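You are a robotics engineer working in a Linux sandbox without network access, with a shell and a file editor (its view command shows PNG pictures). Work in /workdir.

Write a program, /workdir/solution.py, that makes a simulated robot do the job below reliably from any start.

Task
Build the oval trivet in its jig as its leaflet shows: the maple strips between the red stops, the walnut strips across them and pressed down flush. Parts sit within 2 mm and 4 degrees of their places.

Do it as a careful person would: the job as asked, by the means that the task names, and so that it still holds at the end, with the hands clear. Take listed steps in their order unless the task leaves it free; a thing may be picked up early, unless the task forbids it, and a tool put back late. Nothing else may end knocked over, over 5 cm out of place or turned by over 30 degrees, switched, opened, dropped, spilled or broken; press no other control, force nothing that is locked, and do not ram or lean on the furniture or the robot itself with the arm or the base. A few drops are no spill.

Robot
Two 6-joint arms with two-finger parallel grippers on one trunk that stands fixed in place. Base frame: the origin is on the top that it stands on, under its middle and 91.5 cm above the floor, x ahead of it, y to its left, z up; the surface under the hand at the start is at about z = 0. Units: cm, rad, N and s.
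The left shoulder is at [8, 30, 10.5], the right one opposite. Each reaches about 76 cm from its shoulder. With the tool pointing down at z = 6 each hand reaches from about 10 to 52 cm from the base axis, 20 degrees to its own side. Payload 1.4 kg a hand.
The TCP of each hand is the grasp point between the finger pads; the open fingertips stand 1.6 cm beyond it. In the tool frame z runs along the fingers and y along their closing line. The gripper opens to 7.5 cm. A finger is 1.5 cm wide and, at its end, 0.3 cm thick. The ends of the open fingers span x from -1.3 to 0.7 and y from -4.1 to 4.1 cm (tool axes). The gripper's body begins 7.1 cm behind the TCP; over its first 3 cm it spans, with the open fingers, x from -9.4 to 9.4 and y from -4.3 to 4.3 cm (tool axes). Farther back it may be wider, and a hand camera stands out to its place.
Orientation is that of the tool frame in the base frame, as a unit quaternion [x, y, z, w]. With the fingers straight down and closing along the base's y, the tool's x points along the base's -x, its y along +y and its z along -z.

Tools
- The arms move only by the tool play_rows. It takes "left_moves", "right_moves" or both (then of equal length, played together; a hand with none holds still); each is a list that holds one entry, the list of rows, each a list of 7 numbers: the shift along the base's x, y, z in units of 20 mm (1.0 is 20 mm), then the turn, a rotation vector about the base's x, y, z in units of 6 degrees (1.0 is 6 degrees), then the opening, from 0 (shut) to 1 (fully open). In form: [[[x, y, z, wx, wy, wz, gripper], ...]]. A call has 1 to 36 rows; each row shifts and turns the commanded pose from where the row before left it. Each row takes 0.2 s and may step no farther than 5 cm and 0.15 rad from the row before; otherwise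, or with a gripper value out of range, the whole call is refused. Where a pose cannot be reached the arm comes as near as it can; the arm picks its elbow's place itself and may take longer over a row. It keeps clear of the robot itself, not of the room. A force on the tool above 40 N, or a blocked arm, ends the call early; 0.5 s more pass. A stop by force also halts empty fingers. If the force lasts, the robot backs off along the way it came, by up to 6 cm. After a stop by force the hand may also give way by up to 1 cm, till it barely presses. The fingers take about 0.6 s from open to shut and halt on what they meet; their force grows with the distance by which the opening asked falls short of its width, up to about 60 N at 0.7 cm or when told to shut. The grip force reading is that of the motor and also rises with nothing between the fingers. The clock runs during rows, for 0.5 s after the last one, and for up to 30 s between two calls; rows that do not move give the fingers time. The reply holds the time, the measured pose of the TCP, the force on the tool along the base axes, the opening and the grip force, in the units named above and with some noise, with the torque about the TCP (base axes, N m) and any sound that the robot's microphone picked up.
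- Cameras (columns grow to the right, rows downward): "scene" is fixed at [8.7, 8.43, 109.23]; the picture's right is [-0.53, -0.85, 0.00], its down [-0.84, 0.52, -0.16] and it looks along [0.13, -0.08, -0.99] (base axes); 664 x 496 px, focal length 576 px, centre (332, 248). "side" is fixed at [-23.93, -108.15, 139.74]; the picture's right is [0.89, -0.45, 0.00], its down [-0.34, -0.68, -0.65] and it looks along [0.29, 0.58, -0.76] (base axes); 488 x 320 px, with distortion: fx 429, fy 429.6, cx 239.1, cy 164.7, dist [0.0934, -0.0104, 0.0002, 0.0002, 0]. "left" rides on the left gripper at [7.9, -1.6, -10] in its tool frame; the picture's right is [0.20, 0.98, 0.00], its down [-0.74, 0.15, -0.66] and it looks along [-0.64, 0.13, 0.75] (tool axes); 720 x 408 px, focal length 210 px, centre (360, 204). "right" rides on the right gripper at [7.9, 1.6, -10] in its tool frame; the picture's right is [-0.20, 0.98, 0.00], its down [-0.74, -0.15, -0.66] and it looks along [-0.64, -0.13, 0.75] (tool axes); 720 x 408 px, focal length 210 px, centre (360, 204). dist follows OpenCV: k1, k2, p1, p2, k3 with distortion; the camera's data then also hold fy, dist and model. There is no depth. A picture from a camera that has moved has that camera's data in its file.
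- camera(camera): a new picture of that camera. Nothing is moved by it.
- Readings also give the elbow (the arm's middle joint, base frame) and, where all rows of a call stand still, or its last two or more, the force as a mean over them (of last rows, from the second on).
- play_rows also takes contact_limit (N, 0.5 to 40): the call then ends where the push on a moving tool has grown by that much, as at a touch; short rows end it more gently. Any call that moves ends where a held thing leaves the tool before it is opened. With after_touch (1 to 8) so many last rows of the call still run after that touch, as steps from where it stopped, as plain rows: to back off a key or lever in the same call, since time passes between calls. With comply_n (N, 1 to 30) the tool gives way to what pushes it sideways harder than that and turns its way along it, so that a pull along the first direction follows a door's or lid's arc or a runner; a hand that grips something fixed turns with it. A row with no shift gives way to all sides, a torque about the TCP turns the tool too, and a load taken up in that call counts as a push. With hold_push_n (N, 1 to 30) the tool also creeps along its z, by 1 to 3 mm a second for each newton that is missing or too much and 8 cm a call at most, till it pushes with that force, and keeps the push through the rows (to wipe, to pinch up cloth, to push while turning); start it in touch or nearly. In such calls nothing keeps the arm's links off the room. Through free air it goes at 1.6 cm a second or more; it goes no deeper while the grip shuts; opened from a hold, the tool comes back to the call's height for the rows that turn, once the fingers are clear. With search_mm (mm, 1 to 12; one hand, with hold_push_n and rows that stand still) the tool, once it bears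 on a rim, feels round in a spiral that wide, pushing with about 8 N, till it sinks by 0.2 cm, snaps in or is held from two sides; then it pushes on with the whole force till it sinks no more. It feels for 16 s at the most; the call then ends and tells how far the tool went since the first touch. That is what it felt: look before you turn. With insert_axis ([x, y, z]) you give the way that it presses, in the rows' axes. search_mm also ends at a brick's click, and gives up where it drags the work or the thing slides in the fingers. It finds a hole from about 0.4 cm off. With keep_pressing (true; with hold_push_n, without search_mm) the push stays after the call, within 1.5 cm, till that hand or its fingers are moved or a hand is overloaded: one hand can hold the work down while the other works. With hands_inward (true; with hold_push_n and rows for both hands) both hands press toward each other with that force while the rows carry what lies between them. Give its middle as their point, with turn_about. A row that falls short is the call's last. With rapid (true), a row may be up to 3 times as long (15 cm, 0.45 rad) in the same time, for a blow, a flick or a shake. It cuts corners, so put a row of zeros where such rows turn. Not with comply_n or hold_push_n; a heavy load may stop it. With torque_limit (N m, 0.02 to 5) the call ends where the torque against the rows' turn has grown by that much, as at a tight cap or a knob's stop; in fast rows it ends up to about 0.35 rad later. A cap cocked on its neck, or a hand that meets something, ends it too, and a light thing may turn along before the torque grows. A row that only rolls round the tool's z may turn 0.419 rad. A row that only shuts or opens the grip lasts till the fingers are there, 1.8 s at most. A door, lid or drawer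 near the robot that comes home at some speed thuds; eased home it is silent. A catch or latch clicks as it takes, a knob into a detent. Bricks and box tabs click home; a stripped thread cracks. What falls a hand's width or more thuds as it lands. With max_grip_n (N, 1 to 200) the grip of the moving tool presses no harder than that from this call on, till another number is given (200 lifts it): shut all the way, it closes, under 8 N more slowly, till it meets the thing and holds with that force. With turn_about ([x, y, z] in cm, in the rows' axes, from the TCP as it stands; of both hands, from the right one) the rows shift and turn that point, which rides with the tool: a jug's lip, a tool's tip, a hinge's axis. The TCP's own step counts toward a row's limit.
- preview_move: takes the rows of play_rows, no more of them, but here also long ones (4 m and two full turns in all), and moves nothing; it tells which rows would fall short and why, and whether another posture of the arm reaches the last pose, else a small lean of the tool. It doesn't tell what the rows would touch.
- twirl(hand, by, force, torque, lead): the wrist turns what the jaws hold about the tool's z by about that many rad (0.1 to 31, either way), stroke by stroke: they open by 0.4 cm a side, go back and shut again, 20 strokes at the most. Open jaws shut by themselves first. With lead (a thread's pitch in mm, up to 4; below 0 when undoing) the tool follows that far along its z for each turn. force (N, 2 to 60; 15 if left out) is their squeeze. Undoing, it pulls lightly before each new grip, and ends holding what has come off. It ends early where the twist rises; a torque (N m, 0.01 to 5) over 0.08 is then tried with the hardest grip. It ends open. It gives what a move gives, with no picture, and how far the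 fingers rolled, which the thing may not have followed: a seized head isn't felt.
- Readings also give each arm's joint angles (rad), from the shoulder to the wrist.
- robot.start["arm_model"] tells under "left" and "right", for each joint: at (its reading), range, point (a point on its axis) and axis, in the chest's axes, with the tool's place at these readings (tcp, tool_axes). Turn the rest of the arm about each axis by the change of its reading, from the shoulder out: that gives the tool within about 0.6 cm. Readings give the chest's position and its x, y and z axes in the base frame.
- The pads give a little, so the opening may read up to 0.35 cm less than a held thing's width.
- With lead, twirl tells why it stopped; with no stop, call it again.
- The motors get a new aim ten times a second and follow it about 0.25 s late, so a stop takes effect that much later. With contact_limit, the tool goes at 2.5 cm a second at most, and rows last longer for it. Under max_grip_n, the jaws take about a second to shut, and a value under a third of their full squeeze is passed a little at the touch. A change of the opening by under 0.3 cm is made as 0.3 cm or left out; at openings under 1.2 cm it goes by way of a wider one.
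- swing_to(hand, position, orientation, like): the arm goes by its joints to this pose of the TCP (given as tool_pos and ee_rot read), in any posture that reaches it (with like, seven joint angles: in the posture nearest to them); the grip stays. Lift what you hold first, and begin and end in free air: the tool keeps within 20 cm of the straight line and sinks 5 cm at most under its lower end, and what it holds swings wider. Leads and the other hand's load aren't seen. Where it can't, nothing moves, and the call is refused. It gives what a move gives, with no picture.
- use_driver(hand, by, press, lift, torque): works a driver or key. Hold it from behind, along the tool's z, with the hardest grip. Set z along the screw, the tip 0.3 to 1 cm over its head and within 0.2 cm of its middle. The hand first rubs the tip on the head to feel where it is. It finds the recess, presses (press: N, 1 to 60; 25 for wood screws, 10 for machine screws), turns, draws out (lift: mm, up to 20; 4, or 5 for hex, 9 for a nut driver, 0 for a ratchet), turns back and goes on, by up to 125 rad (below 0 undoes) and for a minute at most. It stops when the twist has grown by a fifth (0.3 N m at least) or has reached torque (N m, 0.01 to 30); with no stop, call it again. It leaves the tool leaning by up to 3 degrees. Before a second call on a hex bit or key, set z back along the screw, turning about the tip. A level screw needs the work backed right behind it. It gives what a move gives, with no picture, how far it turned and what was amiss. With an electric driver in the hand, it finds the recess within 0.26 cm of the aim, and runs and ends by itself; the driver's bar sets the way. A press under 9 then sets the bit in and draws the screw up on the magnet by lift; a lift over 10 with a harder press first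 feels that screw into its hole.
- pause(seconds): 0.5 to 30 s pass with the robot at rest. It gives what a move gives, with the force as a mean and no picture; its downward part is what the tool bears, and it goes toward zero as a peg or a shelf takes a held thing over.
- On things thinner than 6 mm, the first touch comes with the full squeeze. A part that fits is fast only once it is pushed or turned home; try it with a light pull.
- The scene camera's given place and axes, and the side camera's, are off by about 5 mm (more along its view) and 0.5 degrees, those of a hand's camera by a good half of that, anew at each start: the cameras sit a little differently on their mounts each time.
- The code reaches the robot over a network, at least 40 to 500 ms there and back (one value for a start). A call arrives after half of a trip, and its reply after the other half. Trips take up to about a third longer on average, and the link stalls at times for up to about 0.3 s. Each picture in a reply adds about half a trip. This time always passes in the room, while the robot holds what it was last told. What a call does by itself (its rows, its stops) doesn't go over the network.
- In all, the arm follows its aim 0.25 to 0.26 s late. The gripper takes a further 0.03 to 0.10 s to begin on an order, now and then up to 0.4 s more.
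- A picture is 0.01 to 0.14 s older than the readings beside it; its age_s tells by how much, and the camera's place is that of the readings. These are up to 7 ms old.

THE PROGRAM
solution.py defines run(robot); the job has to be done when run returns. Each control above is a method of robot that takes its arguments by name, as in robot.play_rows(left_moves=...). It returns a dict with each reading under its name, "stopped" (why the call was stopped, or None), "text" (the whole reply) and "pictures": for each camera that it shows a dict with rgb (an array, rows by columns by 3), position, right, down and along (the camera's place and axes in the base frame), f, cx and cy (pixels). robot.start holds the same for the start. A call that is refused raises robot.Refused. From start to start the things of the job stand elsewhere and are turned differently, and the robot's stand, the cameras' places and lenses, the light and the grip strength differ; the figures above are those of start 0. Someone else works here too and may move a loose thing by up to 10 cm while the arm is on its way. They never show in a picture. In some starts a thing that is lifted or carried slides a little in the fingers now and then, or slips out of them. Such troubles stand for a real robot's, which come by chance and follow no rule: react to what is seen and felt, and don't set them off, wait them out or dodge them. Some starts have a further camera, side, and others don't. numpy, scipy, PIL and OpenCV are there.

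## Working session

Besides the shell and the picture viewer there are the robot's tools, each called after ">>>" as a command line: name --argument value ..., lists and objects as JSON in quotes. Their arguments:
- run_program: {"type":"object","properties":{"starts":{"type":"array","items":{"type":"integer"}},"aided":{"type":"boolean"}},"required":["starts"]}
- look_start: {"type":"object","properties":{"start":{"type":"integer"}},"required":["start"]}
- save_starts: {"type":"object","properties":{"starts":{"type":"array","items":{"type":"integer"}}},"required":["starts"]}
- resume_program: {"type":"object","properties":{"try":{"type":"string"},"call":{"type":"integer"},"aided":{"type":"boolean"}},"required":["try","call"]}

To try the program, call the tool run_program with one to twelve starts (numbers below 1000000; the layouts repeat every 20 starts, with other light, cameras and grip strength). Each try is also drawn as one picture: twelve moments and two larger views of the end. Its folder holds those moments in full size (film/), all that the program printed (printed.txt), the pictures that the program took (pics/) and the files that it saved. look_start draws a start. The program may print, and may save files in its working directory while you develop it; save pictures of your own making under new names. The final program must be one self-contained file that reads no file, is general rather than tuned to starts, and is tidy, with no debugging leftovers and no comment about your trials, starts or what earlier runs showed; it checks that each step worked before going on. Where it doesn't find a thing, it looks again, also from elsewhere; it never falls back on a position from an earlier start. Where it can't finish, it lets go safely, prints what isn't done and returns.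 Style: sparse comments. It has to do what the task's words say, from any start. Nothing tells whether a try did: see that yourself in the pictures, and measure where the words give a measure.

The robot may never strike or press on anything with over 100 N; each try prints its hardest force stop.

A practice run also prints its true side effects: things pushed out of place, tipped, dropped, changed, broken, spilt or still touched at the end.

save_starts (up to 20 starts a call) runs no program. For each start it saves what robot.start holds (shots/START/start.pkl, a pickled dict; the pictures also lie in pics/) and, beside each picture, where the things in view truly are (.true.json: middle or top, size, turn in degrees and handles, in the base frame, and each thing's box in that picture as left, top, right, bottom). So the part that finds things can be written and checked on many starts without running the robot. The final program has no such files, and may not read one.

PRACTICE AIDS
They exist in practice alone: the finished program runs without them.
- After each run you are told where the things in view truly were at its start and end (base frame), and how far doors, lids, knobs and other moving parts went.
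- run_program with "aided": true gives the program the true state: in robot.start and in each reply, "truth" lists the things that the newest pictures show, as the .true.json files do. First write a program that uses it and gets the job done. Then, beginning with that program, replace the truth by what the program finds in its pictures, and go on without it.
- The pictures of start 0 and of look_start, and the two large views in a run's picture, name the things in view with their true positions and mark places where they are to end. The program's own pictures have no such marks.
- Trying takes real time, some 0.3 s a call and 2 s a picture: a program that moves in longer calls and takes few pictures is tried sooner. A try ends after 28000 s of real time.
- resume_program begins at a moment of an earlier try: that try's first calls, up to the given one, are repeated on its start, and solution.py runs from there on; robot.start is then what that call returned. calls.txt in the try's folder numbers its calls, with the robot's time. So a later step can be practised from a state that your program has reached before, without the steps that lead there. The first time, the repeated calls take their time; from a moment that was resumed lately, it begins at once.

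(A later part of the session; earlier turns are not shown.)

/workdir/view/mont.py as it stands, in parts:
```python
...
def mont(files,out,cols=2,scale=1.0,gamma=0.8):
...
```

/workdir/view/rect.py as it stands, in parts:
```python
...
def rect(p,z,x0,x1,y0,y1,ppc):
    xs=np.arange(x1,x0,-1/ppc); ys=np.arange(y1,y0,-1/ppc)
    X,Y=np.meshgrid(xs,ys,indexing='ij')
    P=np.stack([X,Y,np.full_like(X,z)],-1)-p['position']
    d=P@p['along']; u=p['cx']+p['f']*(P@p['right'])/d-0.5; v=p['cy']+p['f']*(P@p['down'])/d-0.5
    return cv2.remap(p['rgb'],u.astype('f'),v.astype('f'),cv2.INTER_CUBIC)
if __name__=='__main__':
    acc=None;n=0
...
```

View /workdir/view/r.png

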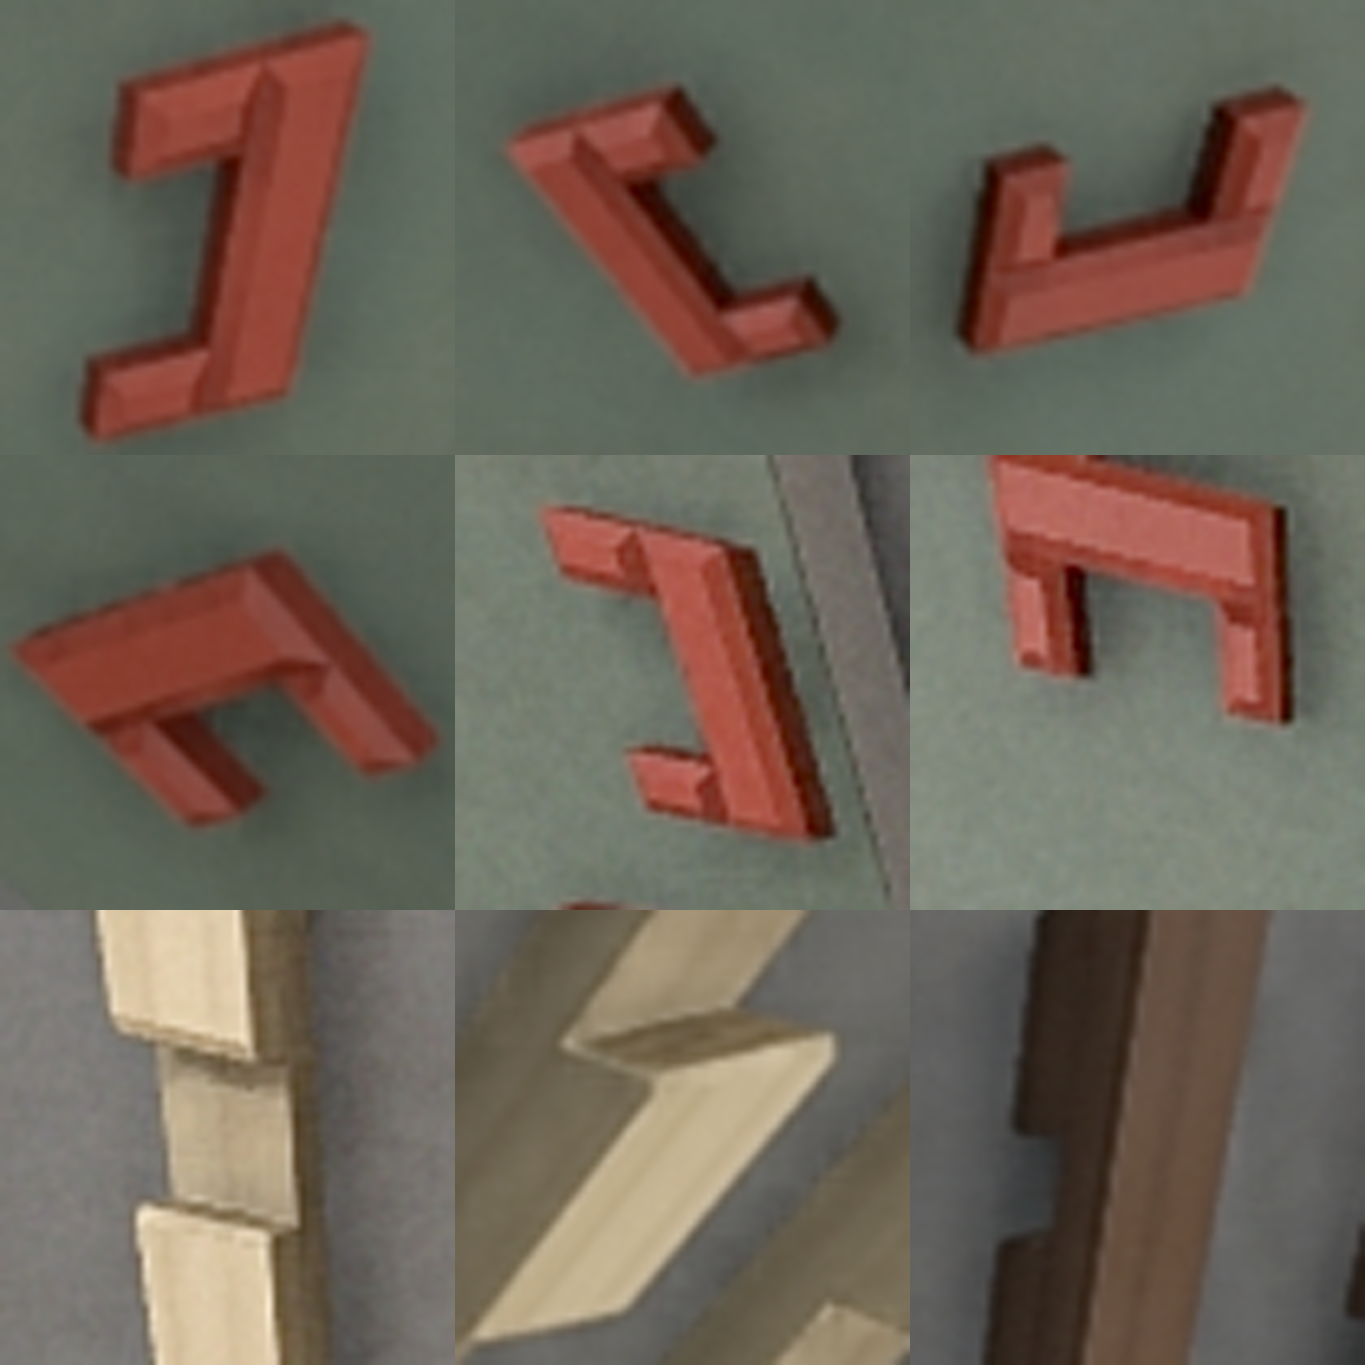

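```bash
mkdir -p /workdir/src /workdir/dev; cd /workdir; cat > dev/core0.py <<'E'
import cv2, numpy as np
from scipy.spatial.transform import Rotation as Rot

def pose(R=None,p=(0,0,0)):
    T=np.eye(4); T[:3,3]=p
    if R is not None: T[:3,:3]=R
    return T
def turn(v): return Rot.from_rotvec(v).as_matrix()
def inv(T): return pose(T[:3,:3].T,-T[:3,:3].T@T[:3,3])
def apply(T,P): return P@T[:3,:3].T+T[:3,3]

class Shape:
    def __init__(s,faces):
        s.faces=[np.array(v,float) for v,_ in faces]
        s.stuff=np.array([m for _,m in faces])
        n=np.array([np.cross(v,np.roll(v,-1,0)).sum(0) for v in s.faces])
        s.normal=n/np.linalg.norm(n,axis=1,keepdims=True)
        s.a=np.vstack(s.faces); s.b=np.vstack([np.roll(v,-1,0) for v in s.faces])
        s.face=np.repeat(np.arange(len(faces)),[len(v) for v in s.faces])
        s.first=np.array([v[0] for v in s.faces])
        s.cuts=np.r_[0,np.cumsum([len(v) for v in s.faces])]
def block(x0,x1,y0,y1,z0,z1,stuff,bevel=0):
    ring=lambda e,z:[(x0+e,y0+e,z),(x1-e,y0+e,z),(x1-e,y1-e,z),(x0+e,y1-e,z)]
    rings=[ring(0,z0),ring(0,z1-bevel)]+([ring(bevel,z1)] if bevel else [])
    F=[(rings[-1],stuff)]
    for lo,hi in zip(rings,rings[1:]):
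        F+=[([lo[k],lo[(k+1)%4],hi[(k+1)%4],hi[k]],stuff) for k in range(4)]
    return F
GREY,GREEN,RED,MAPLE,WALNUT,TABLE=range(6)
G0=dict(top=2.4,stop=3.2,gap=0.05,cheek=0.5,wall=0.8,reach=0.7,bev=0.15,endgap=0.05,pitch=3.4,notch=1.25,depth=0.9,ch=0.1,w=1.2,h=1.8)
MAPLES=[14.2,21.2,23.8,21.2,14.2]
def jig(g):
    F=block(-10.5,10.5,-13,13,1.2,g['top'],GREEN)
    for k,L in enumerate(MAPLES):
        x=(k-2)*g['pitch']; i=0.6+g['gap']; o=i+g['cheek']; e=L/2+g['endgap']
        for s in (1,-1):
            F+=block(x-o,x+o,*sorted((s*e,s*(e+g['wall']))),g['top'],g['stop'],RED,g['bev'])
            for a,b in ((x-o,x-i),(x+i,x+o)):
                F+=block(a,b,*sorted((s*e,s*(e-g['reach']))),g['top'],g['stop'],RED,g['bev'])
    return Shape(F)
def board(g): return Shape(block(-12,19,-38,38,0,1.2,GREY))
def strip(L,n,stuff,g):
    h=g['h']/2;c=g['ch'];w=g['w']/2;d=h-g['depth'];m=g['notch']/2
    P=[(-L/2,-h),(L/2,-h),(L/2,h-c),(L/2-c,h)]
    for x in (np.arange(n)[::-1]-(n-1)/2)*g['pitch']:
        P+=[(x+m+c,h),(x+m,h-c),(x+m,d),(x-m,d),(x-m,h-c),(x-m-c,h)]
    P+=[(-L/2+c,h),(-L/2,h-c)]
    if stuff==WALNUT: P=[(x,-z) for x,z in P[::-1]]
    F=[([(x,-w,z) for x,z in P],stuff),([(x,w,z) for x,z in P[::-1]],stuff)]
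    for (x,z),(X,Z) in zip(P,P[1:]+P[:1]): F.append(([(x,-w,z),(x,w,z),(X,w,Z),(X,-w,Z)],stuff))
    return Shape(F)
KINDS={('short','maple'):(14.2,4,MAPLE),('medium','maple'):(21.2,6,MAPLE),('long','maple'):(23.8,6,MAPLE),
       ('short','walnut'):(10.6,3,WALNUT),('medium','walnut'):(17.2,5,WALNUT),('long','walnut'):(20.0,5,WALNUT)}

MIX=np.array([[.2,.3,.1],[1,-1,0],[.4,.4,-.8]],'f')
class View:
    def __init__(s,p):
        s.rgb=p['rgb']; s.f=p['f']; s.c=np.array([p['cx'],p['cy']])-.5
        R=np.array([p['right'],p['down'],p['along']]).T
        s.given=pose(Rot.from_matrix(R).as_matrix(),p['position'])
        s.img=cv2.GaussianBlur(p['rgb'].astype('f')@MIX.T,(0,0),.7)
        s.h,s.w=s.rgb.shape[:2]
        s.hidden=np.zeros((s.h,s.w),bool)
    def px(s,P): return s.f*P[...,:2]/P[...,2:]+s.c
    def render(s,bodies):
        label=np.zeros((s.h,s.w),np.int32); near=np.zeros((s.h,s.w),'f'); base=[1]
        U=(np.arange(s.w,dtype='f')-s.c[0].astype('f'))/np.float32(s.f); V=((np.arange(s.h,dtype='f')-s.c[1].astype('f'))/np.float32(s.f))[:,None]
        for shape,T in bodies:
            A=apply(T,shape.a); N=shape.normal@T[:3,:3].T; d=(N*apply(T,shape.first)).sum(1)
            for k in np.flatnonzero(d<-1e-3):
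                P=A[shape.cuts[k]:shape.cuts[k+1]]
                if P[:,2].min()<1:
                    P=clip(P)
                    if len(P)<3: continue
                uv=s.px(P); x0,y0=np.maximum(uv.min(0),0).astype(int); x1,y1=np.minimum(uv.max(0)+2,(s.w,s.h)).astype(int)
                if x1<=x0 or y1<=y0: continue
                m=np.zeros((y1-y0,x1-x0),np.uint8)
                cv2.fillPoly(m,[np.round((uv-(x0,y0))*16).astype(np.int32)],1,shift=4)
                a,b,c=(N[k]/d[k]).astype('f')
                z=np.minimum(a*U[x0:x1]+b*V[y0:y1]+c,np.float32(1/P[:,2].min()))
                hit=(m>0)&(z>near[y0:y1,x0:x1])
                near[y0:y1,x0:x1][hit]=z[hit]; label[y0:y1,x0:x1][hit]=base[-1]+k
            base.append(base[-1]+len(shape.faces))
        label[s.hidden]=-1
        return label,near,base
    def edges(s,bodies,reach,step=4):
        label,near,base=s.render(bodies)
        stuff=np.concatenate([[TABLE]]+[b.stuff for b,_ in bodies])
        N=np.vstack([[[0,0,0]]]+[b.normal@T[:3,:3].T for b,T in bodies])
        key=np.unique(np.c_[stuff,np.round(N*4)],axis=0,return_inverse=True)[1].ravel()
        sub=label[::2,::2].ravel(); ok=sub>=0; pix=s.img[::2,::2].reshape(-1,3)[ok]; sub=sub[ok]
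        def mean(g,prior,k):
            n=np.bincount(g[sub],minlength=g.max()+1)[g]
            return (np.stack([np.bincount(g[sub],pix[:,c],g.max()+1)[g] for c in range(3)],1)+k*prior)/(n+k)[:,None]
        colour=mean(key,mean(stuff,0,1e-3),3)
        out=[]
        for i,(shape,T) in enumerate(bodies):
            A,B=apply(T,shape.a),apply(T,shape.b)
            front=((shape.normal@T[:3,:3].T)[shape.face]*A).sum(1)<0
            e=np.flatnonzero(front&(np.maximum(A[:,2],B[:,2])>2))
            L=np.linalg.norm(A[e]-B[e],axis=1)
            n=np.ceil(L*s.f/np.maximum((A[e,2]+B[e,2])/2,10)/step).astype(int)
            t=(np.arange(n.sum())-np.repeat(np.cumsum(n)-n,n)+.5)/np.repeat(n,n); e=np.repeat(e,n)
            P=A[e]+t[:,None]*(B[e]-A[e]); k=P[:,2]>2; e,t,P=e[k],t[k],P[k]
            uv=s.px(P); tan=s.px(P+1e-3*(B[e]-A[e]))-uv; ln=np.linalg.norm(tan,axis=1)+1e-12; tan/=ln[:,None]
            nor=np.c_[-tan[:,1],tan[:,0]]
            k=(uv>4).all(1)&(uv<(s.w-5,s.h-5)).all(1)&(ln*1e3*np.minimum(t,1-t)>1.5)
            e,t,P,uv,tan,nor=[x[k] for x in (e,t,P,uv,tan,nor)]
            at=lambda M,d:M[tuple(np.round(uv+d*nor).astype(int).T[::-1])]
            inner,outer=at(label,-1.6),at(label,1.8)
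            k=(inner==base[i]+shape.face[e])&(outer>=0)&(outer!=inner)&(at(near,1.8)*P[:,2]<1.02)
            d=colour[outer]-colour[inner]; size=np.linalg.norm(d,axis=1); k&=size>2
            out.append([np.full(k.sum(),i)]+[x[k] for x in (e,t,P,uv,tan,nor,d,size)])
        body,e,t,P,uv,tan,nor,d,size=[np.concatenate(x) for x in zip(*out)]
        off=np.arange(-reach-2,reach+3,dtype='f')
        prof=0
        for a in (-1,0,1):
            xy=((uv+a*tan)[:,None]+off[:,None]*nor[:,None]).astype('f')
            prof=prof+cv2.remap(s.img,xy,None,cv2.INTER_LINEAR,borderMode=cv2.BORDER_REPLICATE)/3
        D=prof[:,2:]-prof[:,:-2]; u=d/size[:,None]
        g=np.einsum('nkc,nc->nk',D,u)
        cross=np.sqrt(np.maximum((D*D).sum(2)-g*g,0))
        peak=(g[:,1:-1]>=g[:,:-2])&(g[:,1:-1]>g[:,2:])
        score=np.where(peak,np.minimum(g-.7*cross,.7*size[:,None])[:,1:-1]*np.exp(-.5*(off[2:-2]/(reach+.5))**2),0)
        j=score.argmax(1); r=np.arange(len(j)); a,b,c=g[r,j],g[r,j+1],g[r,j+2]
        shift=off[j+2]+np.clip(.5*(a-c)/np.minimum(a-2*b+c,-1e-6),-.5,.5)
        found=score[r,j]>np.maximum(1.2,.12*size)
        w=np.where(found,np.minimum(b/10,1),0)
        return dict(body=body,e=e,t=t,P=P,uv=uv,nor=nor,shift=shift,w=w,size=size)
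def clip(P):
    out=[]
    for a,b in zip(P,np.roll(P,-1,0)):
        if a[2]>=1: out.append(a)
        if (a[2]>=1)!=(b[2]>=1): out.append(a+(b-a)*(1-a[2])/(b[2]-a[2]))
    return np.array(out)
def jac(view,P,nor,centre):
    g=view.f*np.c_[nor/P[:,2:],-(nor*P[:,:2]).sum(1)/P[:,2]**2]
    return np.c_[g,np.cross(P-centre,g)]
def solve(J,r,w,scale,H0=None,b0=None):
    x=np.zeros(J.shape[1]); H0=np.eye(len(x))*1e-6 if H0 is None else H0; b0=0 if b0 is None else b0
    for s in (2*scale,scale,scale,scale*.6,scale*.6):
        W=w/(1+((r-J@x)/s)**2)**2
        x=np.linalg.solve((J.T*W)@J+H0,(J.T*W)@r+b0)
    return x,W
def moved(x,c):
    R=turn(x[3:]); return pose(R,c-R@c+x[:3])
def draw(view,E,zoom=2):
    im=cv2.resize(np.clip((view.rgb[...,::-1]/255)**.8*255,0,255).astype('u1'),None,fx=zoom,fy=zoom,interpolation=cv2.INTER_CUBIC)
    for uv,w,s in zip(E['uv'],E['w'],E['shift']):
        cv2.circle(im,tuple(np.round(((uv+.5)*zoom-.5)*16).astype(int)),14,(255,0,0) if w==0 else (0,255,0) if abs(s)<.7 else (0,0,255),-1,cv2.LINE_AA,4)
    return im
def load(path):
    import json
    p=json.load(open(path+'.json')); p['rgb']=cv2.imread(path+'.png')[...,::-1].copy(); return p
E
cat > dev/geo.py <<'E'
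import sys,json,glob,time,pickle; sys.path.insert(0,'.')
from dev.core0 import *
from view.mont import mont
def world(g,start):
    T=json.load(open(f'shots/{start}/pics/000_scene.true.json'))['things']
    J=pose(p=[*[x for x in T if 'jig' in x['name']][0]['centre'][:2],0])
    B=[(jig(g),J),(board(g),J)]
    for x in T:
        if 'strip' in x['name'] and x['yaw']==0:
            w=x['name'].split(); B.append((strip(*KINDS[w[0],w[2]],g),pose(p=x['centre'])))
    return B
def mask(v,hand,openw=True):
    P=np.array([(302,175),(312,175),(322,290),(425,290),(412,155),(428,155),(565,260),(530,350),(500,408),(225,408),(185,320)])
    if hand=='left': P[:,0]=720-P[:,0]
    m=np.zeros((408,720),'u1'); cv2.fillPoly(m,[P],1); v.hidden=cv2.dilate(m,np.ones((11,11)))>0
    if not openw: v.hidden[165:,230:490]=True
def coarse(v,B,C):
    f=v.rgb.astype('f'); red=((f[...,0]>1.55*f[...,1])&(f[...,0]>f[...,2]*1.7)&(f[...,0]-f[...,1]>35)).astype('f')
    bodies=[(s,C@T) for s,T in B]
    label,_,base=v.render(bodies[:1]); m=(label>5).astype('f')
    red=cv2.GaussianBlur(red,(0,0),3); m=cv2.GaussianBlur(m,(0,0),3)
    c=cv2.matchTemplate(np.pad(red,30),m,cv2.TM_CCORR); dy,dx=np.array(np.unravel_index(c.argmax(),c.shape))-30
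    return pose(turn(np.array([-dy,dx,0])/v.f*.7))@C
def fit(v,B,C,reaches=(12,8,8,5,3,2,2)):
    for R in reaches:
        E=v.edges([(s,C@T) for s,T in B],R)
        c=np.median(E['P'],0); x,W=solve(jac(v,E['P'],E['nor'],c),E['shift'],E['w'],max(R/2,1))
        C=moved(x,c)@C
    return C,E
if __name__=='__main__':
    V=[]
    for run,start in (('003_start0',0),('004_start1',1)):
        B=world(G0,start)
        for f in sorted(glob.glob(f'runs/{run}/pics/*t.png')):
            n=int(f.split('/')[-1][:3]); hand=f[:-4].split('_')[-1]
            if start==0 and n<17 or n==0: continue
            v=View(load(f[:-4])); mask(v,hand,not(start==1 and n in(109,112)))
            t=time.time(); C,E=fit(v,B,coarse(v,B,inv(v.given)))
            D=inv(C); ok=(E['w']>0)&(abs(E['shift'])<1)
            print(f[-24:],'dp',(D[:3,3]-v.given[:3,3]).round(2),'dr',np.degrees(Rot.from_matrix(D[:3,:3]@v.given[:3,:3].T).as_rotvec()).round(2),len(ok),ok.mean().round(2),E['shift'][ok].std().round(2),round(time.time()-t,2))
            V.append((f,start,v,C,ok.mean()))
            if n==17 and start==1: cv2.imwrite('view/r.png',draw(v,E))
    pickle.dump(V,open('/tmp/V.pkl','wb'))
E
python3 dev/geo.py
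```

```text
tart0/pics/017_right.png dp [ 0.57 -0.36  0.61] dr [-1.29  3.03  1.06] 1546 0.75 0.39 0.19
tart0/pics/020_right.png dp [ 1.66 -0.45  0.53] dr [-2.43  4.09 -0.64] 2246 0.4 0.43 0.21
tart0/pics/022_right.png dp [ 0.86 -0.78  0.57] dr [-2.2   2.36  0.88] 2319 0.45 0.42 0.22
tart0/pics/066_right.png dp [ 0.93 -0.87  0.44] dr [-2.35  2.25  1.04] 2237 0.45 0.4 0.22
tart1/pics/004_right.png dp [ 2.28 -1.78 -0.53] dr [2.24 4.2  0.96] 1044 0.3 0.39 0.15
tart1/pics/006_right.png dp [ 0.33 -1.19 -0.25] dr [-0.16 -0.22 -1.42] 1067 0.31 0.28 0.16
tart1/pics/009_right.png dp [ 0.87 -1.25 -0.37] dr [ 0.33  0.99 -0.28] 1048 0.32 0.3 0.15
tart1/pics/013_right.png dp [ 0.51 -0.17 -0.25] dr [-0.49  0.44 -1.14] 2307 0.69 0.4 0.22
tart1/pics/015_right.png dp [ 0.48 -0.14 -0.27] dr [-0.62  0.36 -1.09] 2739 0.69 0.41 0.24
tart1/pics/017_right.png dp [ 0.55 -0.18 -0.25] dr [-0.57  0.34 -1.22] 2729 0.68 0.43 0.24
tart1/pics/025_right.png dp [ 0.47 -0.12 -0.23] dr [-0.55  0.36 -1.09] 2569 0.68 0.4 0.24
tart1/pics/035_right.png dp [ 0.59 -0.16 -0.26] dr [-0.62  0.36 -1.34] 2731 0.66 0.44 0.22
tart1/pics/043_right.png dp [ 0.59 -0.2  -0.26] dr [-0.57  0.29 -1.34] 2723 0.69 0.43 0.21
tart1/pics/054_right.png dp [ 0.45 -0.13 -0.27] dr [-0.61  0.32 -1.06] 2718 0.69 0.41 0.22
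tart1/pics/062_right.png dp [ 0.49 -0.14 -0.29] dr [-0.59  0.29 -1.15] 2759 0.68 0.43 0.24
tart1/pics/072_right.png dp [ 0.49 -0.15 -0.24] dr [-0.57  0.28 -1.19] 2736 0.7 0.43 0.22
tart1/pics/080_right.png dp [ 0.57 -0.19 -0.25] dr [-0.61  0.23 -1.37] 2826 0.68 0.43 0.24
tart1/pics/090_right.png dp [ 0.47 -0.17 -0.27] dr [-0.58  0.27 -1.07] 2639 0.68 0.41 0.24
tart1/pics/093_right.png dp [ 0.54 -0.1  -0.18] dr [-0.52  1.89 -1.01] 702 0.63 0.43 0.18
tart1/pics/095_right.png dp [ 0.61  0.21 -0.61] dr [-0.15  1.95 -0.39] 1160 0.52 0.45 0.19
tart1/pics/098_right.png dp [ 0.46 -0.14 -0.34] dr [-0.68  0.35 -0.96] 2262 0.69 0.42 0.21
start1/pics/102_left.png dp [ 0.15  0.01 -0.34] dr [-0.07 -0.24 -1.03] 1733 0.68 0.34 0.19
start1/pics/104_left.png dp [ 0.06 -0.34 -0.28] dr [ 0.3   0.13 -0.86] 1227 0.68 0.3 0.2
start1/pics/107_left.png dp [ 0.09 -0.36 -0.38] dr [ 0.22  0.17 -1.07] 1163 0.53 0.43 0.21
start1/pics/109_left.png dp [ 0.21 -0.81 -0.54] dr [ 2.13  0.65 -1.98] 412 0.39 0.39 0.17
start1/pics/112_left.png dp [ 0.26 -0.66 -0.59] dr [ 2.3   0.46 -2.17] 315 0.38 0.39 0.16
tart1/pics/114_right.png dp [ 0.21  0.16 -0.1 ] dr [ 0.03  0.58 -1.42] 1768 0.66 0.31 0.21
```

View /workdir/view/r.png

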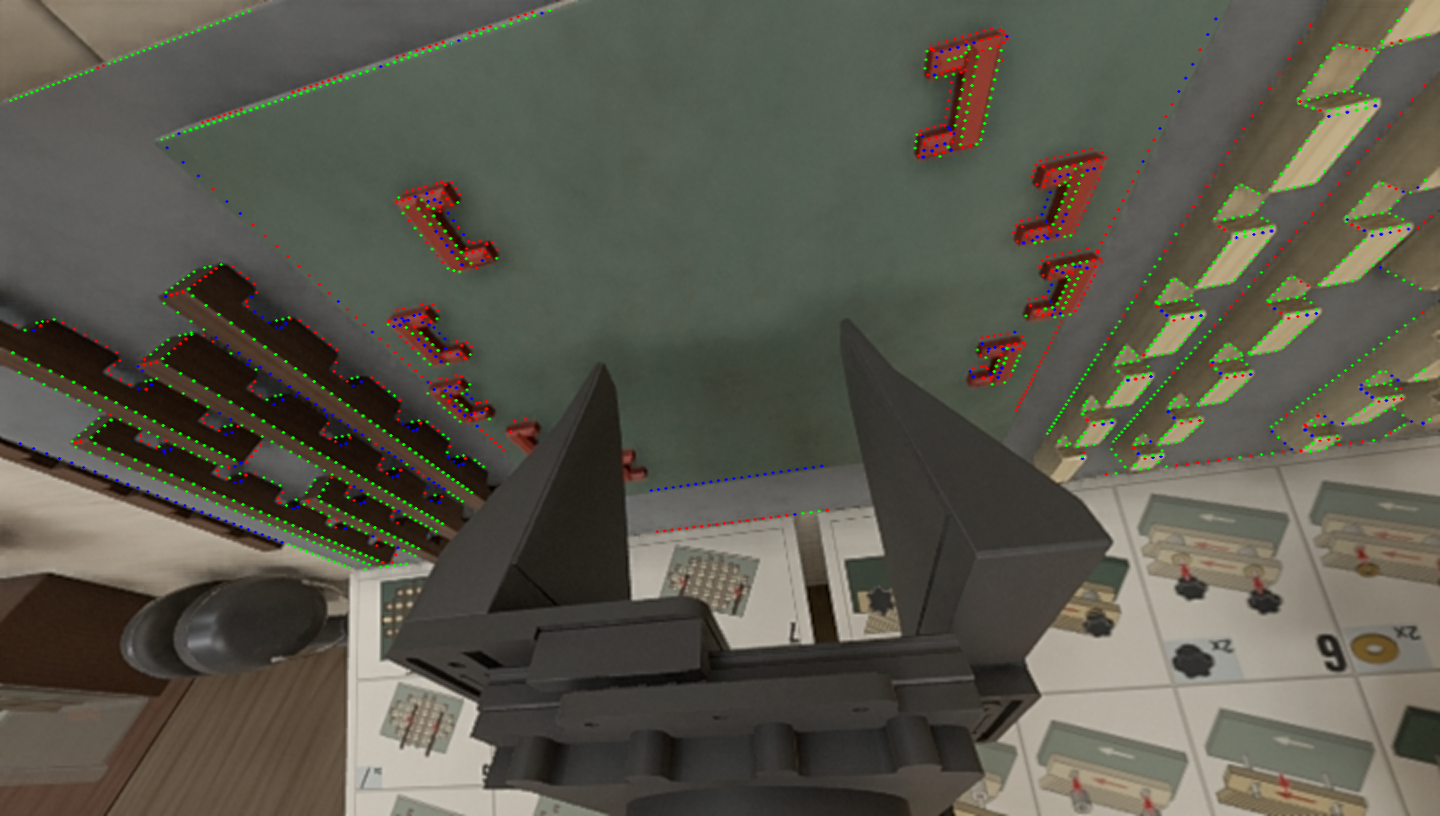

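```bash
cd /workdir; cat > dev/geo2.py <<'E'
import sys,pickle; sys.path.insert(0,'.')
from dev.geo import *
V=pickle.load(open('/tmp/V.pkl','rb'))
V=[list(x) for x in V if not any(k in x[0] for k in ('025','035','043','054','062','072','080','066','004_r','006_r','009_r'))]
g=dict(G0); keys=['top','stop','gap','cheek','wall','reach','bev','endgap','pitch','notch','depth','ch','w']
for it in range(9):
    Ws={s:world(g,s) for s in (0,1)}
    Wd={s:[world({**g,k:g[k]+.01},s) for k in keys] for s in (0,1)}
    rows=[];rs=[];ws=[];cs=[]
    R=(5,4,3,3,2,2,2,2,2)[it]
    for i,(f,s,v,C,_) in enumerate(V):
        B=Ws[s]
        if it==4: C,_=fit(v,B,coarse(v,B,inv(v.given))); V[i][3]=C
        E=v.edges([(sh,C@T) for sh,T in B],R)
        c=np.median(E['P'],0); cs.append(c); Jc=jac(v,E['P'],E['nor'],c)
        J=np.zeros((len(Jc),len(keys)+6*len(V))); J[:,len(keys)+6*i:len(keys)+6*i+6]=Jc
        for k in range(len(keys)):
            for b,(sh,T) in enumerate(Wd[s][k]):
                m=E['body']==b; e=E['e'][m]; P=apply(C@T,sh.a[e]+E['t'][m,None]*(sh.b[e]-sh.a[e]))
                J[m,k]=((P-E['P'][m])*Jc[m,:3]).sum(1)/.01
        rows.append(J);rs.append(E['shift']);ws.append(E['w'])
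        if it==8:
            ok=(E['w']>0)&(abs(E['shift'])<1);D=inv(C)
            print(f[-20:],(D[:3,3]-v.given[:3,3]).round(2),np.degrees(Rot.from_matrix(D[:3,:3]@v.given[:3,:3].T).as_rotvec()).round(2),ok.mean().round(2),E['shift'][ok].std().round(2))
            if '017' in f and s==1: cv2.imwrite('view/r.png',draw(v,E))
    x,W=solve(np.vstack(rows),np.concatenate(rs),np.concatenate(ws),max(R/2,1))
    for k,key in enumerate(keys): g[key]+=x[k]
    for i in range(len(V)): V[i][3]=moved(x[len(keys)+6*i:][:6],cs[i])@V[i][3]
    print({k:round(float(v),3) for k,v in g.items()})
E
python3 dev/geo2.py | tail -21
```

```text
{'top': 2.659, 'stop': 3.03, 'gap': 0.028, 'cheek': 0.534, 'wall': 0.712, 'reach': 0.806, 'bev': -0.008, 'endgap': 0.049, 'pitch': 3.407, 'notch': 1.249, 'depth': 0.908, 'ch': 0.057, 'w': 1.208, 'h': 1.8}
{'top': 2.658, 'stop': 3.03, 'gap': 0.03, 'cheek': 0.531, 'wall': 0.71, 'reach': 0.806, 'bev': -0.009, 'endgap': 0.05, 'pitch': 3.408, 'notch': 1.253, 'depth': 0.908, 'ch': 0.056, 'w': 1.208, 'h': 1.8}
{'top': 2.657, 'stop': 3.03, 'gap': 0.03, 'cheek': 0.531, 'wall': 0.71, 'reach': 0.806, 'bev': -0.009, 'endgap': 0.05, 'pitch': 3.408, 'notch': 1.254, 'depth': 0.909, 'ch': 0.057, 'w': 1.209, 'h': 1.8}
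{'top': 2.656, 'stop': 3.03, 'gap': 0.03, 'cheek': 0.53, 'wall': 0.71, 'reach': 0.806, 'bev': -0.009, 'endgap': 0.05, 'pitch': 3.408, 'notch': 1.253, 'depth': 0.909, 'ch': 0.058, 'w': 1.208, 'h': 1.8}
0/pics/017_right.png [ 0.57 -0.36  0.6 ] [-1.3   2.99  1.03] 0.86 0.34
0/pics/020_right.png [ 1.75 -0.45  0.53] [-2.43  3.97 -0.52] 0.42 0.42
0/pics/022_right.png [ 1.04 -0.8   0.42] [-2.49  2.57  0.72] 0.53 0.44
1/pics/013_right.png [ 0.51 -0.17 -0.26] [-0.49  0.41 -1.15] 0.82 0.38
1/pics/015_right.png [ 0.48 -0.14 -0.27] [-0.63  0.34 -1.09] 0.81 0.39
1/pics/017_right.png [ 0.56 -0.17 -0.26] [-0.58  0.32 -1.21] 0.8 0.39
1/pics/090_right.png [ 0.48 -0.16 -0.28] [-0.6   0.26 -1.05] 0.8 0.39
1/pics/093_right.png [ 0.08  0.08 -0.15] [-0.77  0.57 -1.34] 0.75 0.38
1/pics/095_right.png [ 0.16  0.05 -0.15] [-0.89  0.71 -1.22] 0.86 0.33
1/pics/098_right.png [ 0.47 -0.13 -0.36] [-0.69  0.3  -0.96] 0.82 0.39
t1/pics/102_left.png [ 0.16  0.06 -0.32] [-0.24 -0.29 -1.03] 0.82 0.35
t1/pics/104_left.png [ 0.06 -0.38 -0.25] [ 0.45  0.12 -0.85] 0.78 0.31
t1/pics/107_left.png [ 0.12 -0.38 -0.36] [ 0.32  0.19 -1.14] 0.79 0.42
t1/pics/109_left.png [ 0.09 -0.36 -0.46] [ 0.24  0.16 -1.08] 0.81 0.29
t1/pics/112_left.png [ 0.2  -0.69 -0.56] [ 2.36  0.31 -2.19] 0.61 0.36
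1/pics/114_right.png [ 0.21  0.16 -0.1 ] [ 0.03  0.58 -1.42] 0.81 0.31
{'top': 2.656, 'stop': 3.029, 'gap': 0.03, 'cheek': 0.53, 'wall': 0.71, 'reach': 0.806, 'bev': -0.009, 'endgap': 0.05, 'pitch': 3.409, 'notch': 1.253, 'depth': 0.909, 'ch': 0.058, 'w': 1.209, 'h': 1.8}
```

```bash
cd /workdir; sed -i "s/g=dict(G0); keys=\['top','stop',/g=dict(G0,top=2.68,wall=.7,reach=.8,ch=.08); keys=['top','stop',/" dev/geo2.py
cat >> dev/geo2.py <<'E'
ims=[]
for name,x,y in (('1/pics/017_right',445,12),('017_right',190,78),('095_right',462,50),('093_right',125,55),('102_left',135,12),('109_left',225,0),('102_left',228,0),('1/pics/017_right',632,30),('1/pics/017_right',75,125)):
    f,s,v,C,_=[q for q in V if name in q[0] and q[1]==1][0]
    E=v.edges([(sh,C@T) for sh,T in world(g,s)],2,step=2); ims.append(draw(v,E,6)[y*6:y*6+420,x*6:x*6+420])
mont(ims,'view/r.png',3,1,1)
E
python3 dev/geo2.py | grep top
```

```text
{'top': 2.647, 'stop': 3.064, 'gap': 0.021, 'cheek': 0.548, 'wall': 0.724, 'reach': 0.81, 'bev': 0.036, 'endgap': 0.053, 'pitch': 3.401, 'notch': 1.233, 'depth': 0.916, 'ch': 0.078, 'w': 1.201, 'h': 1.8}
{'top': 2.649, 'stop': 3.021, 'gap': 0.023, 'cheek': 0.544, 'wall': 0.714, 'reach': 0.808, 'bev': -0.005, 'endgap': 0.05, 'pitch': 3.402, 'notch': 1.234, 'depth': 0.911, 'ch': 0.054, 'w': 1.202, 'h': 1.8}
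{'top': 2.65, 'stop': 3.024, 'gap': 0.023, 'cheek': 0.543, 'wall': 0.713, 'reach': 0.809, 'bev': -0.007, 'endgap': 0.05, 'pitch': 3.402, 'notch': 1.242, 'depth': 0.909, 'ch': 0.045, 'w': 1.205, 'h': 1.8}
{'top': 2.649, 'stop': 3.024, 'gap': 0.021, 'cheek': 0.544, 'wall': 0.712, 'reach': 0.809, 'bev': -0.007, 'endgap': 0.051, 'pitch': 3.401, 'notch': 1.244, 'depth': 0.91, 'ch': 0.041, 'w': 1.205, 'h': 1.8}
{'top': 2.66, 'stop': 3.033, 'gap': 0.028, 'cheek': 0.535, 'wall': 0.712, 'reach': 0.806, 'bev': -0.008, 'endgap': 0.048, 'pitch': 3.406, 'notch': 1.254, 'depth': 0.907, 'ch': 0.042, 'w': 1.208, 'h': 1.8}
{'top': 2.66, 'stop': 3.033, 'gap': 0.029, 'cheek': 0.533, 'wall': 0.712, 'reach': 0.806, 'bev': -0.008, 'endgap': 0.048, 'pitch': 3.407, 'notch': 1.255, 'depth': 0.908, 'ch': 0.051, 'w': 1.208, 'h': 1.8}
{'top': 2.657, 'stop': 3.031, 'gap': 0.029, 'cheek': 0.532, 'wall': 0.71, 'reach': 0.806, 'bev': -0.009, 'endgap': 0.049, 'pitch': 3.408, 'notch': 1.255, 'depth': 0.908, 'ch': 0.054, 'w': 1.208, 'h': 1.8}
{'top': 2.656, 'stop': 3.03, 'gap': 0.029, 'cheek': 0.532, 'wall': 0.71, 'reach': 0.806, 'bev': -0.009, 'endgap': 0.05, 'pitch': 3.408, 'notch': 1.254, 'depth': 0.909, 'ch': 0.059, 'w': 1.208, 'h': 1.8}
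{'top': 2.656, 'stop': 3.029, 'gap': 0.03, 'cheek': 0.531, 'wall': 0.71, 'reach': 0.807, 'bev': -0.009, 'endgap': 0.051, 'pitch': 3.409, 'notch': 1.252, 'depth': 0.91, 'ch': 0.061, 'w': 1.208, 'h': 1.8}
```

View /workdir/view/r.png

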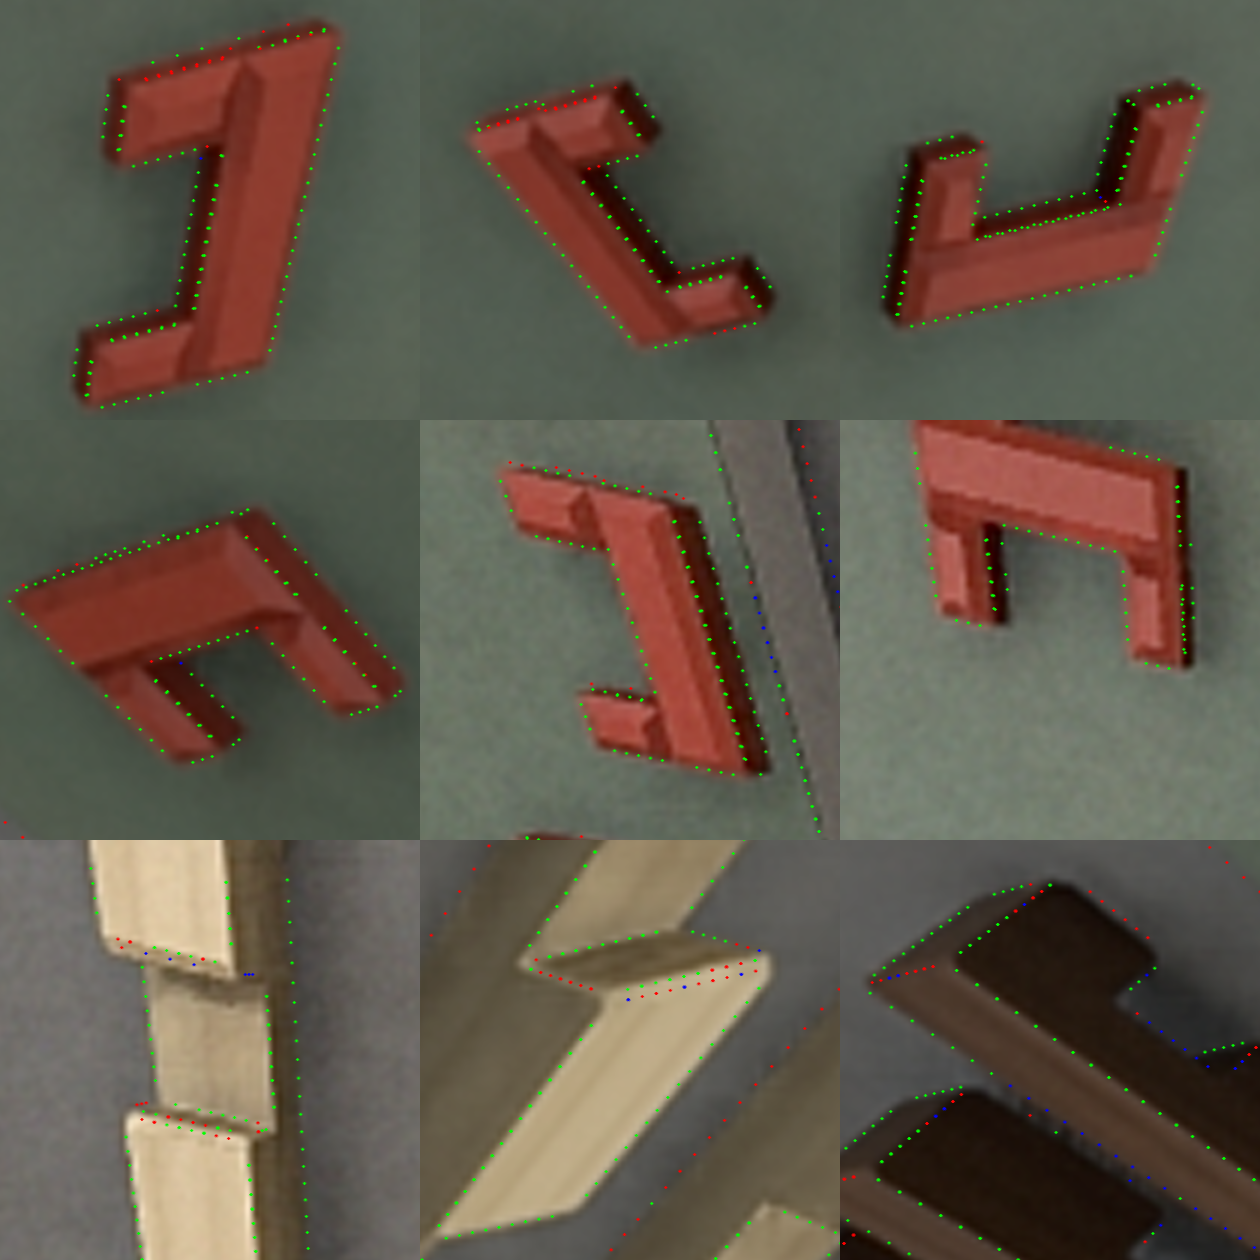

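```bash
cd /workdir; cat > solution.py <<'E'
import numpy as np, time, os, pickle
from scipy.spatial.transform import Rotation as Rot

def run(robot):
    log=[]
    def mv(h, d, w=(0,0,0), g=1.0, n=None, **kw):
        d=np.array(d,float); w=np.array(w,float)
        n = n or int(max(1,np.ceil(np.linalg.norm(d)/2.5),np.ceil(np.linalg.norm(w)/6)))
        rows=[[*(d/n/2),*(w/n/6),g]]*n
        r=robot.play_rows(**{h+'_moves':[[list(map(float,x)) for x in rows]]},**kw)
        R=Rot.from_quat(r[h+'_ee_rot'])*Rot.from_quat([0,1,0,0]).inv()
        log.append(f"{h[0]} {d} {w} {r[h+'_tool_pos']} {np.degrees(R.as_rotvec()).round(1)} {r[h+'_ft_force']} {r[h+'_grip_width']} {r['stopped']} {'reach' in r['text']}")
        return r
    cam=lambda c='right': robot.camera(camera=c)
    mv('right',(-8,-22,-2),(0,5,0)); 
    for g in (1,.7,.4,.16,0):
        mv('right',(0,0,0),g=g,n=4); cam()
    mv('left',(-8,-8,0))
    for g in (1,.7,.4,.16,0):
        mv('left',(0,0,0),g=g,n=4); cam('left')
    mv('left',(0,-8,-3),(0,0,-90),g=.16)
    mv('left',(-2,-6,0),g=.16); cam('left')
    for d in ((.1,0,0),(0,.1,0),(0,0,.1)):
        for s in (1,-1):
            for k in range(6): mv('left',np.array(d)*s,g=.16)
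            cam('left')
    mv('right',(0,40,0),(0,-5,0),g=.16)
    mv('left',(0,2,0),(-30,0,0),g=1); cam('left')
    mv('right',(0,0,0),(0,0,90),g=.16); cam('left'); cam('right')
    mv('right',(0,0,0),g=1,n=4); cam('left')
    mv('right',(0,0,0),(0,0,-90),g=1); cam('left')
    open('log.txt','w').write('\n'.join(log))
E
```

```text
(no output)
```

>>> run_program --starts '[2]'

```text
start 2: the program ran to its end; ended at 72 s after 77 calls; force stops 0; side effects: none; picture: runs/005_start2/film.png
truly, at the start (base frame, cm): short notched maple strip middle [28.8, 16.0, 2.1], turned 0.0 degrees; medium notched maple strip middle [36.0, 24.8, 2.1], turned 0.0 degrees; long notched maple strip middle [36.0, 7.2, 2.1], turned 0.0 degrees; medium notched maple strip middle [37.0, 11.6, 2.1], turned 0.0 degrees; short notched maple strip middle [41.0, 20.4, 2.1], turned 0.0 degrees; short notched walnut strip middle [28.5, -36.0, 2.1], turned 0.0 degrees; medium notched walnut strip middle [34.0, -27.2, 2.1], turned 0.0 degrees; long notched walnut strip middle [36.0, -44.8, 2.1], turned 0.0 degrees; long notched walnut strip middle [37.5, -31.6, 2.1], turned 0.0 degrees; medium notched walnut strip middle [39.0, -40.4, 2.1], turned 0.0 degrees; short notched walnut strip middle [43.0, -36.0, 2.1], turned 0.0 degrees; trivet leaflet middle [63.3, -30.9, 13.3], turned -92.0 degrees; grey kit board middle [36.0, -10.0, 0.6], turned -90.0 degrees; trivet jig middle [32.5, -10.0, 2.2], turned -90.0 degrees; featherboard leaflet middle [63.1, 14.0, 13.3], turned -90.0 degrees; ear defenders middle [58.0, -61.6, 4.1], turned -90.0 degrees
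truly, at the end (base frame, cm): short notched maple strip middle [28.8, 16.0, 2.1], turned 0.0 degrees; medium notched maple strip middle [36.0, 24.8, 2.1], turned 0.0 degrees; long notched maple strip middle [36.0, 7.2, 2.1], turned 0.0 degrees; medium notched maple strip middle [37.0, 11.6, 2.1], turned 0.0 degrees; short notched maple strip middle [41.0, 20.4, 2.1], turned 0.0 degrees; short notched walnut strip middle [28.5, -36.0, 2.1], turned 0.0 degrees; medium notched walnut strip middle [34.0, -27.2, 2.1], turned 0.0 degrees; long notched walnut strip middle [36.0, -44.8, 2.1], turned 0.0 degrees; long notched walnut strip middle [37.5, -31.6, 2.1], turned 0.0 degrees; medium notched walnut strip middle [39.0, -40.4, 2.1], turned 0.0 degrees; short notched walnut strip middle [43.0, -36.0, 2.1], turned 0.0 degrees; trivet jig middle [32.5, -10.0, 2.2], turned -90.0 degrees; grey kit board middle [36.0, -10.0, 0.6], turned -90.0 degrees; featherboard leaflet middle [63.1, 14.0, 13.3], turned -90.0 degrees; trivet leaflet middle [63.3, -30.9, 13.3], turned -92.0 degrees
truly, parts that move: fixings box latch turns from 0 (shut) to 100 (open) degrees: 0 at the start, 0 to 0 on the way, 0 at the end
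```

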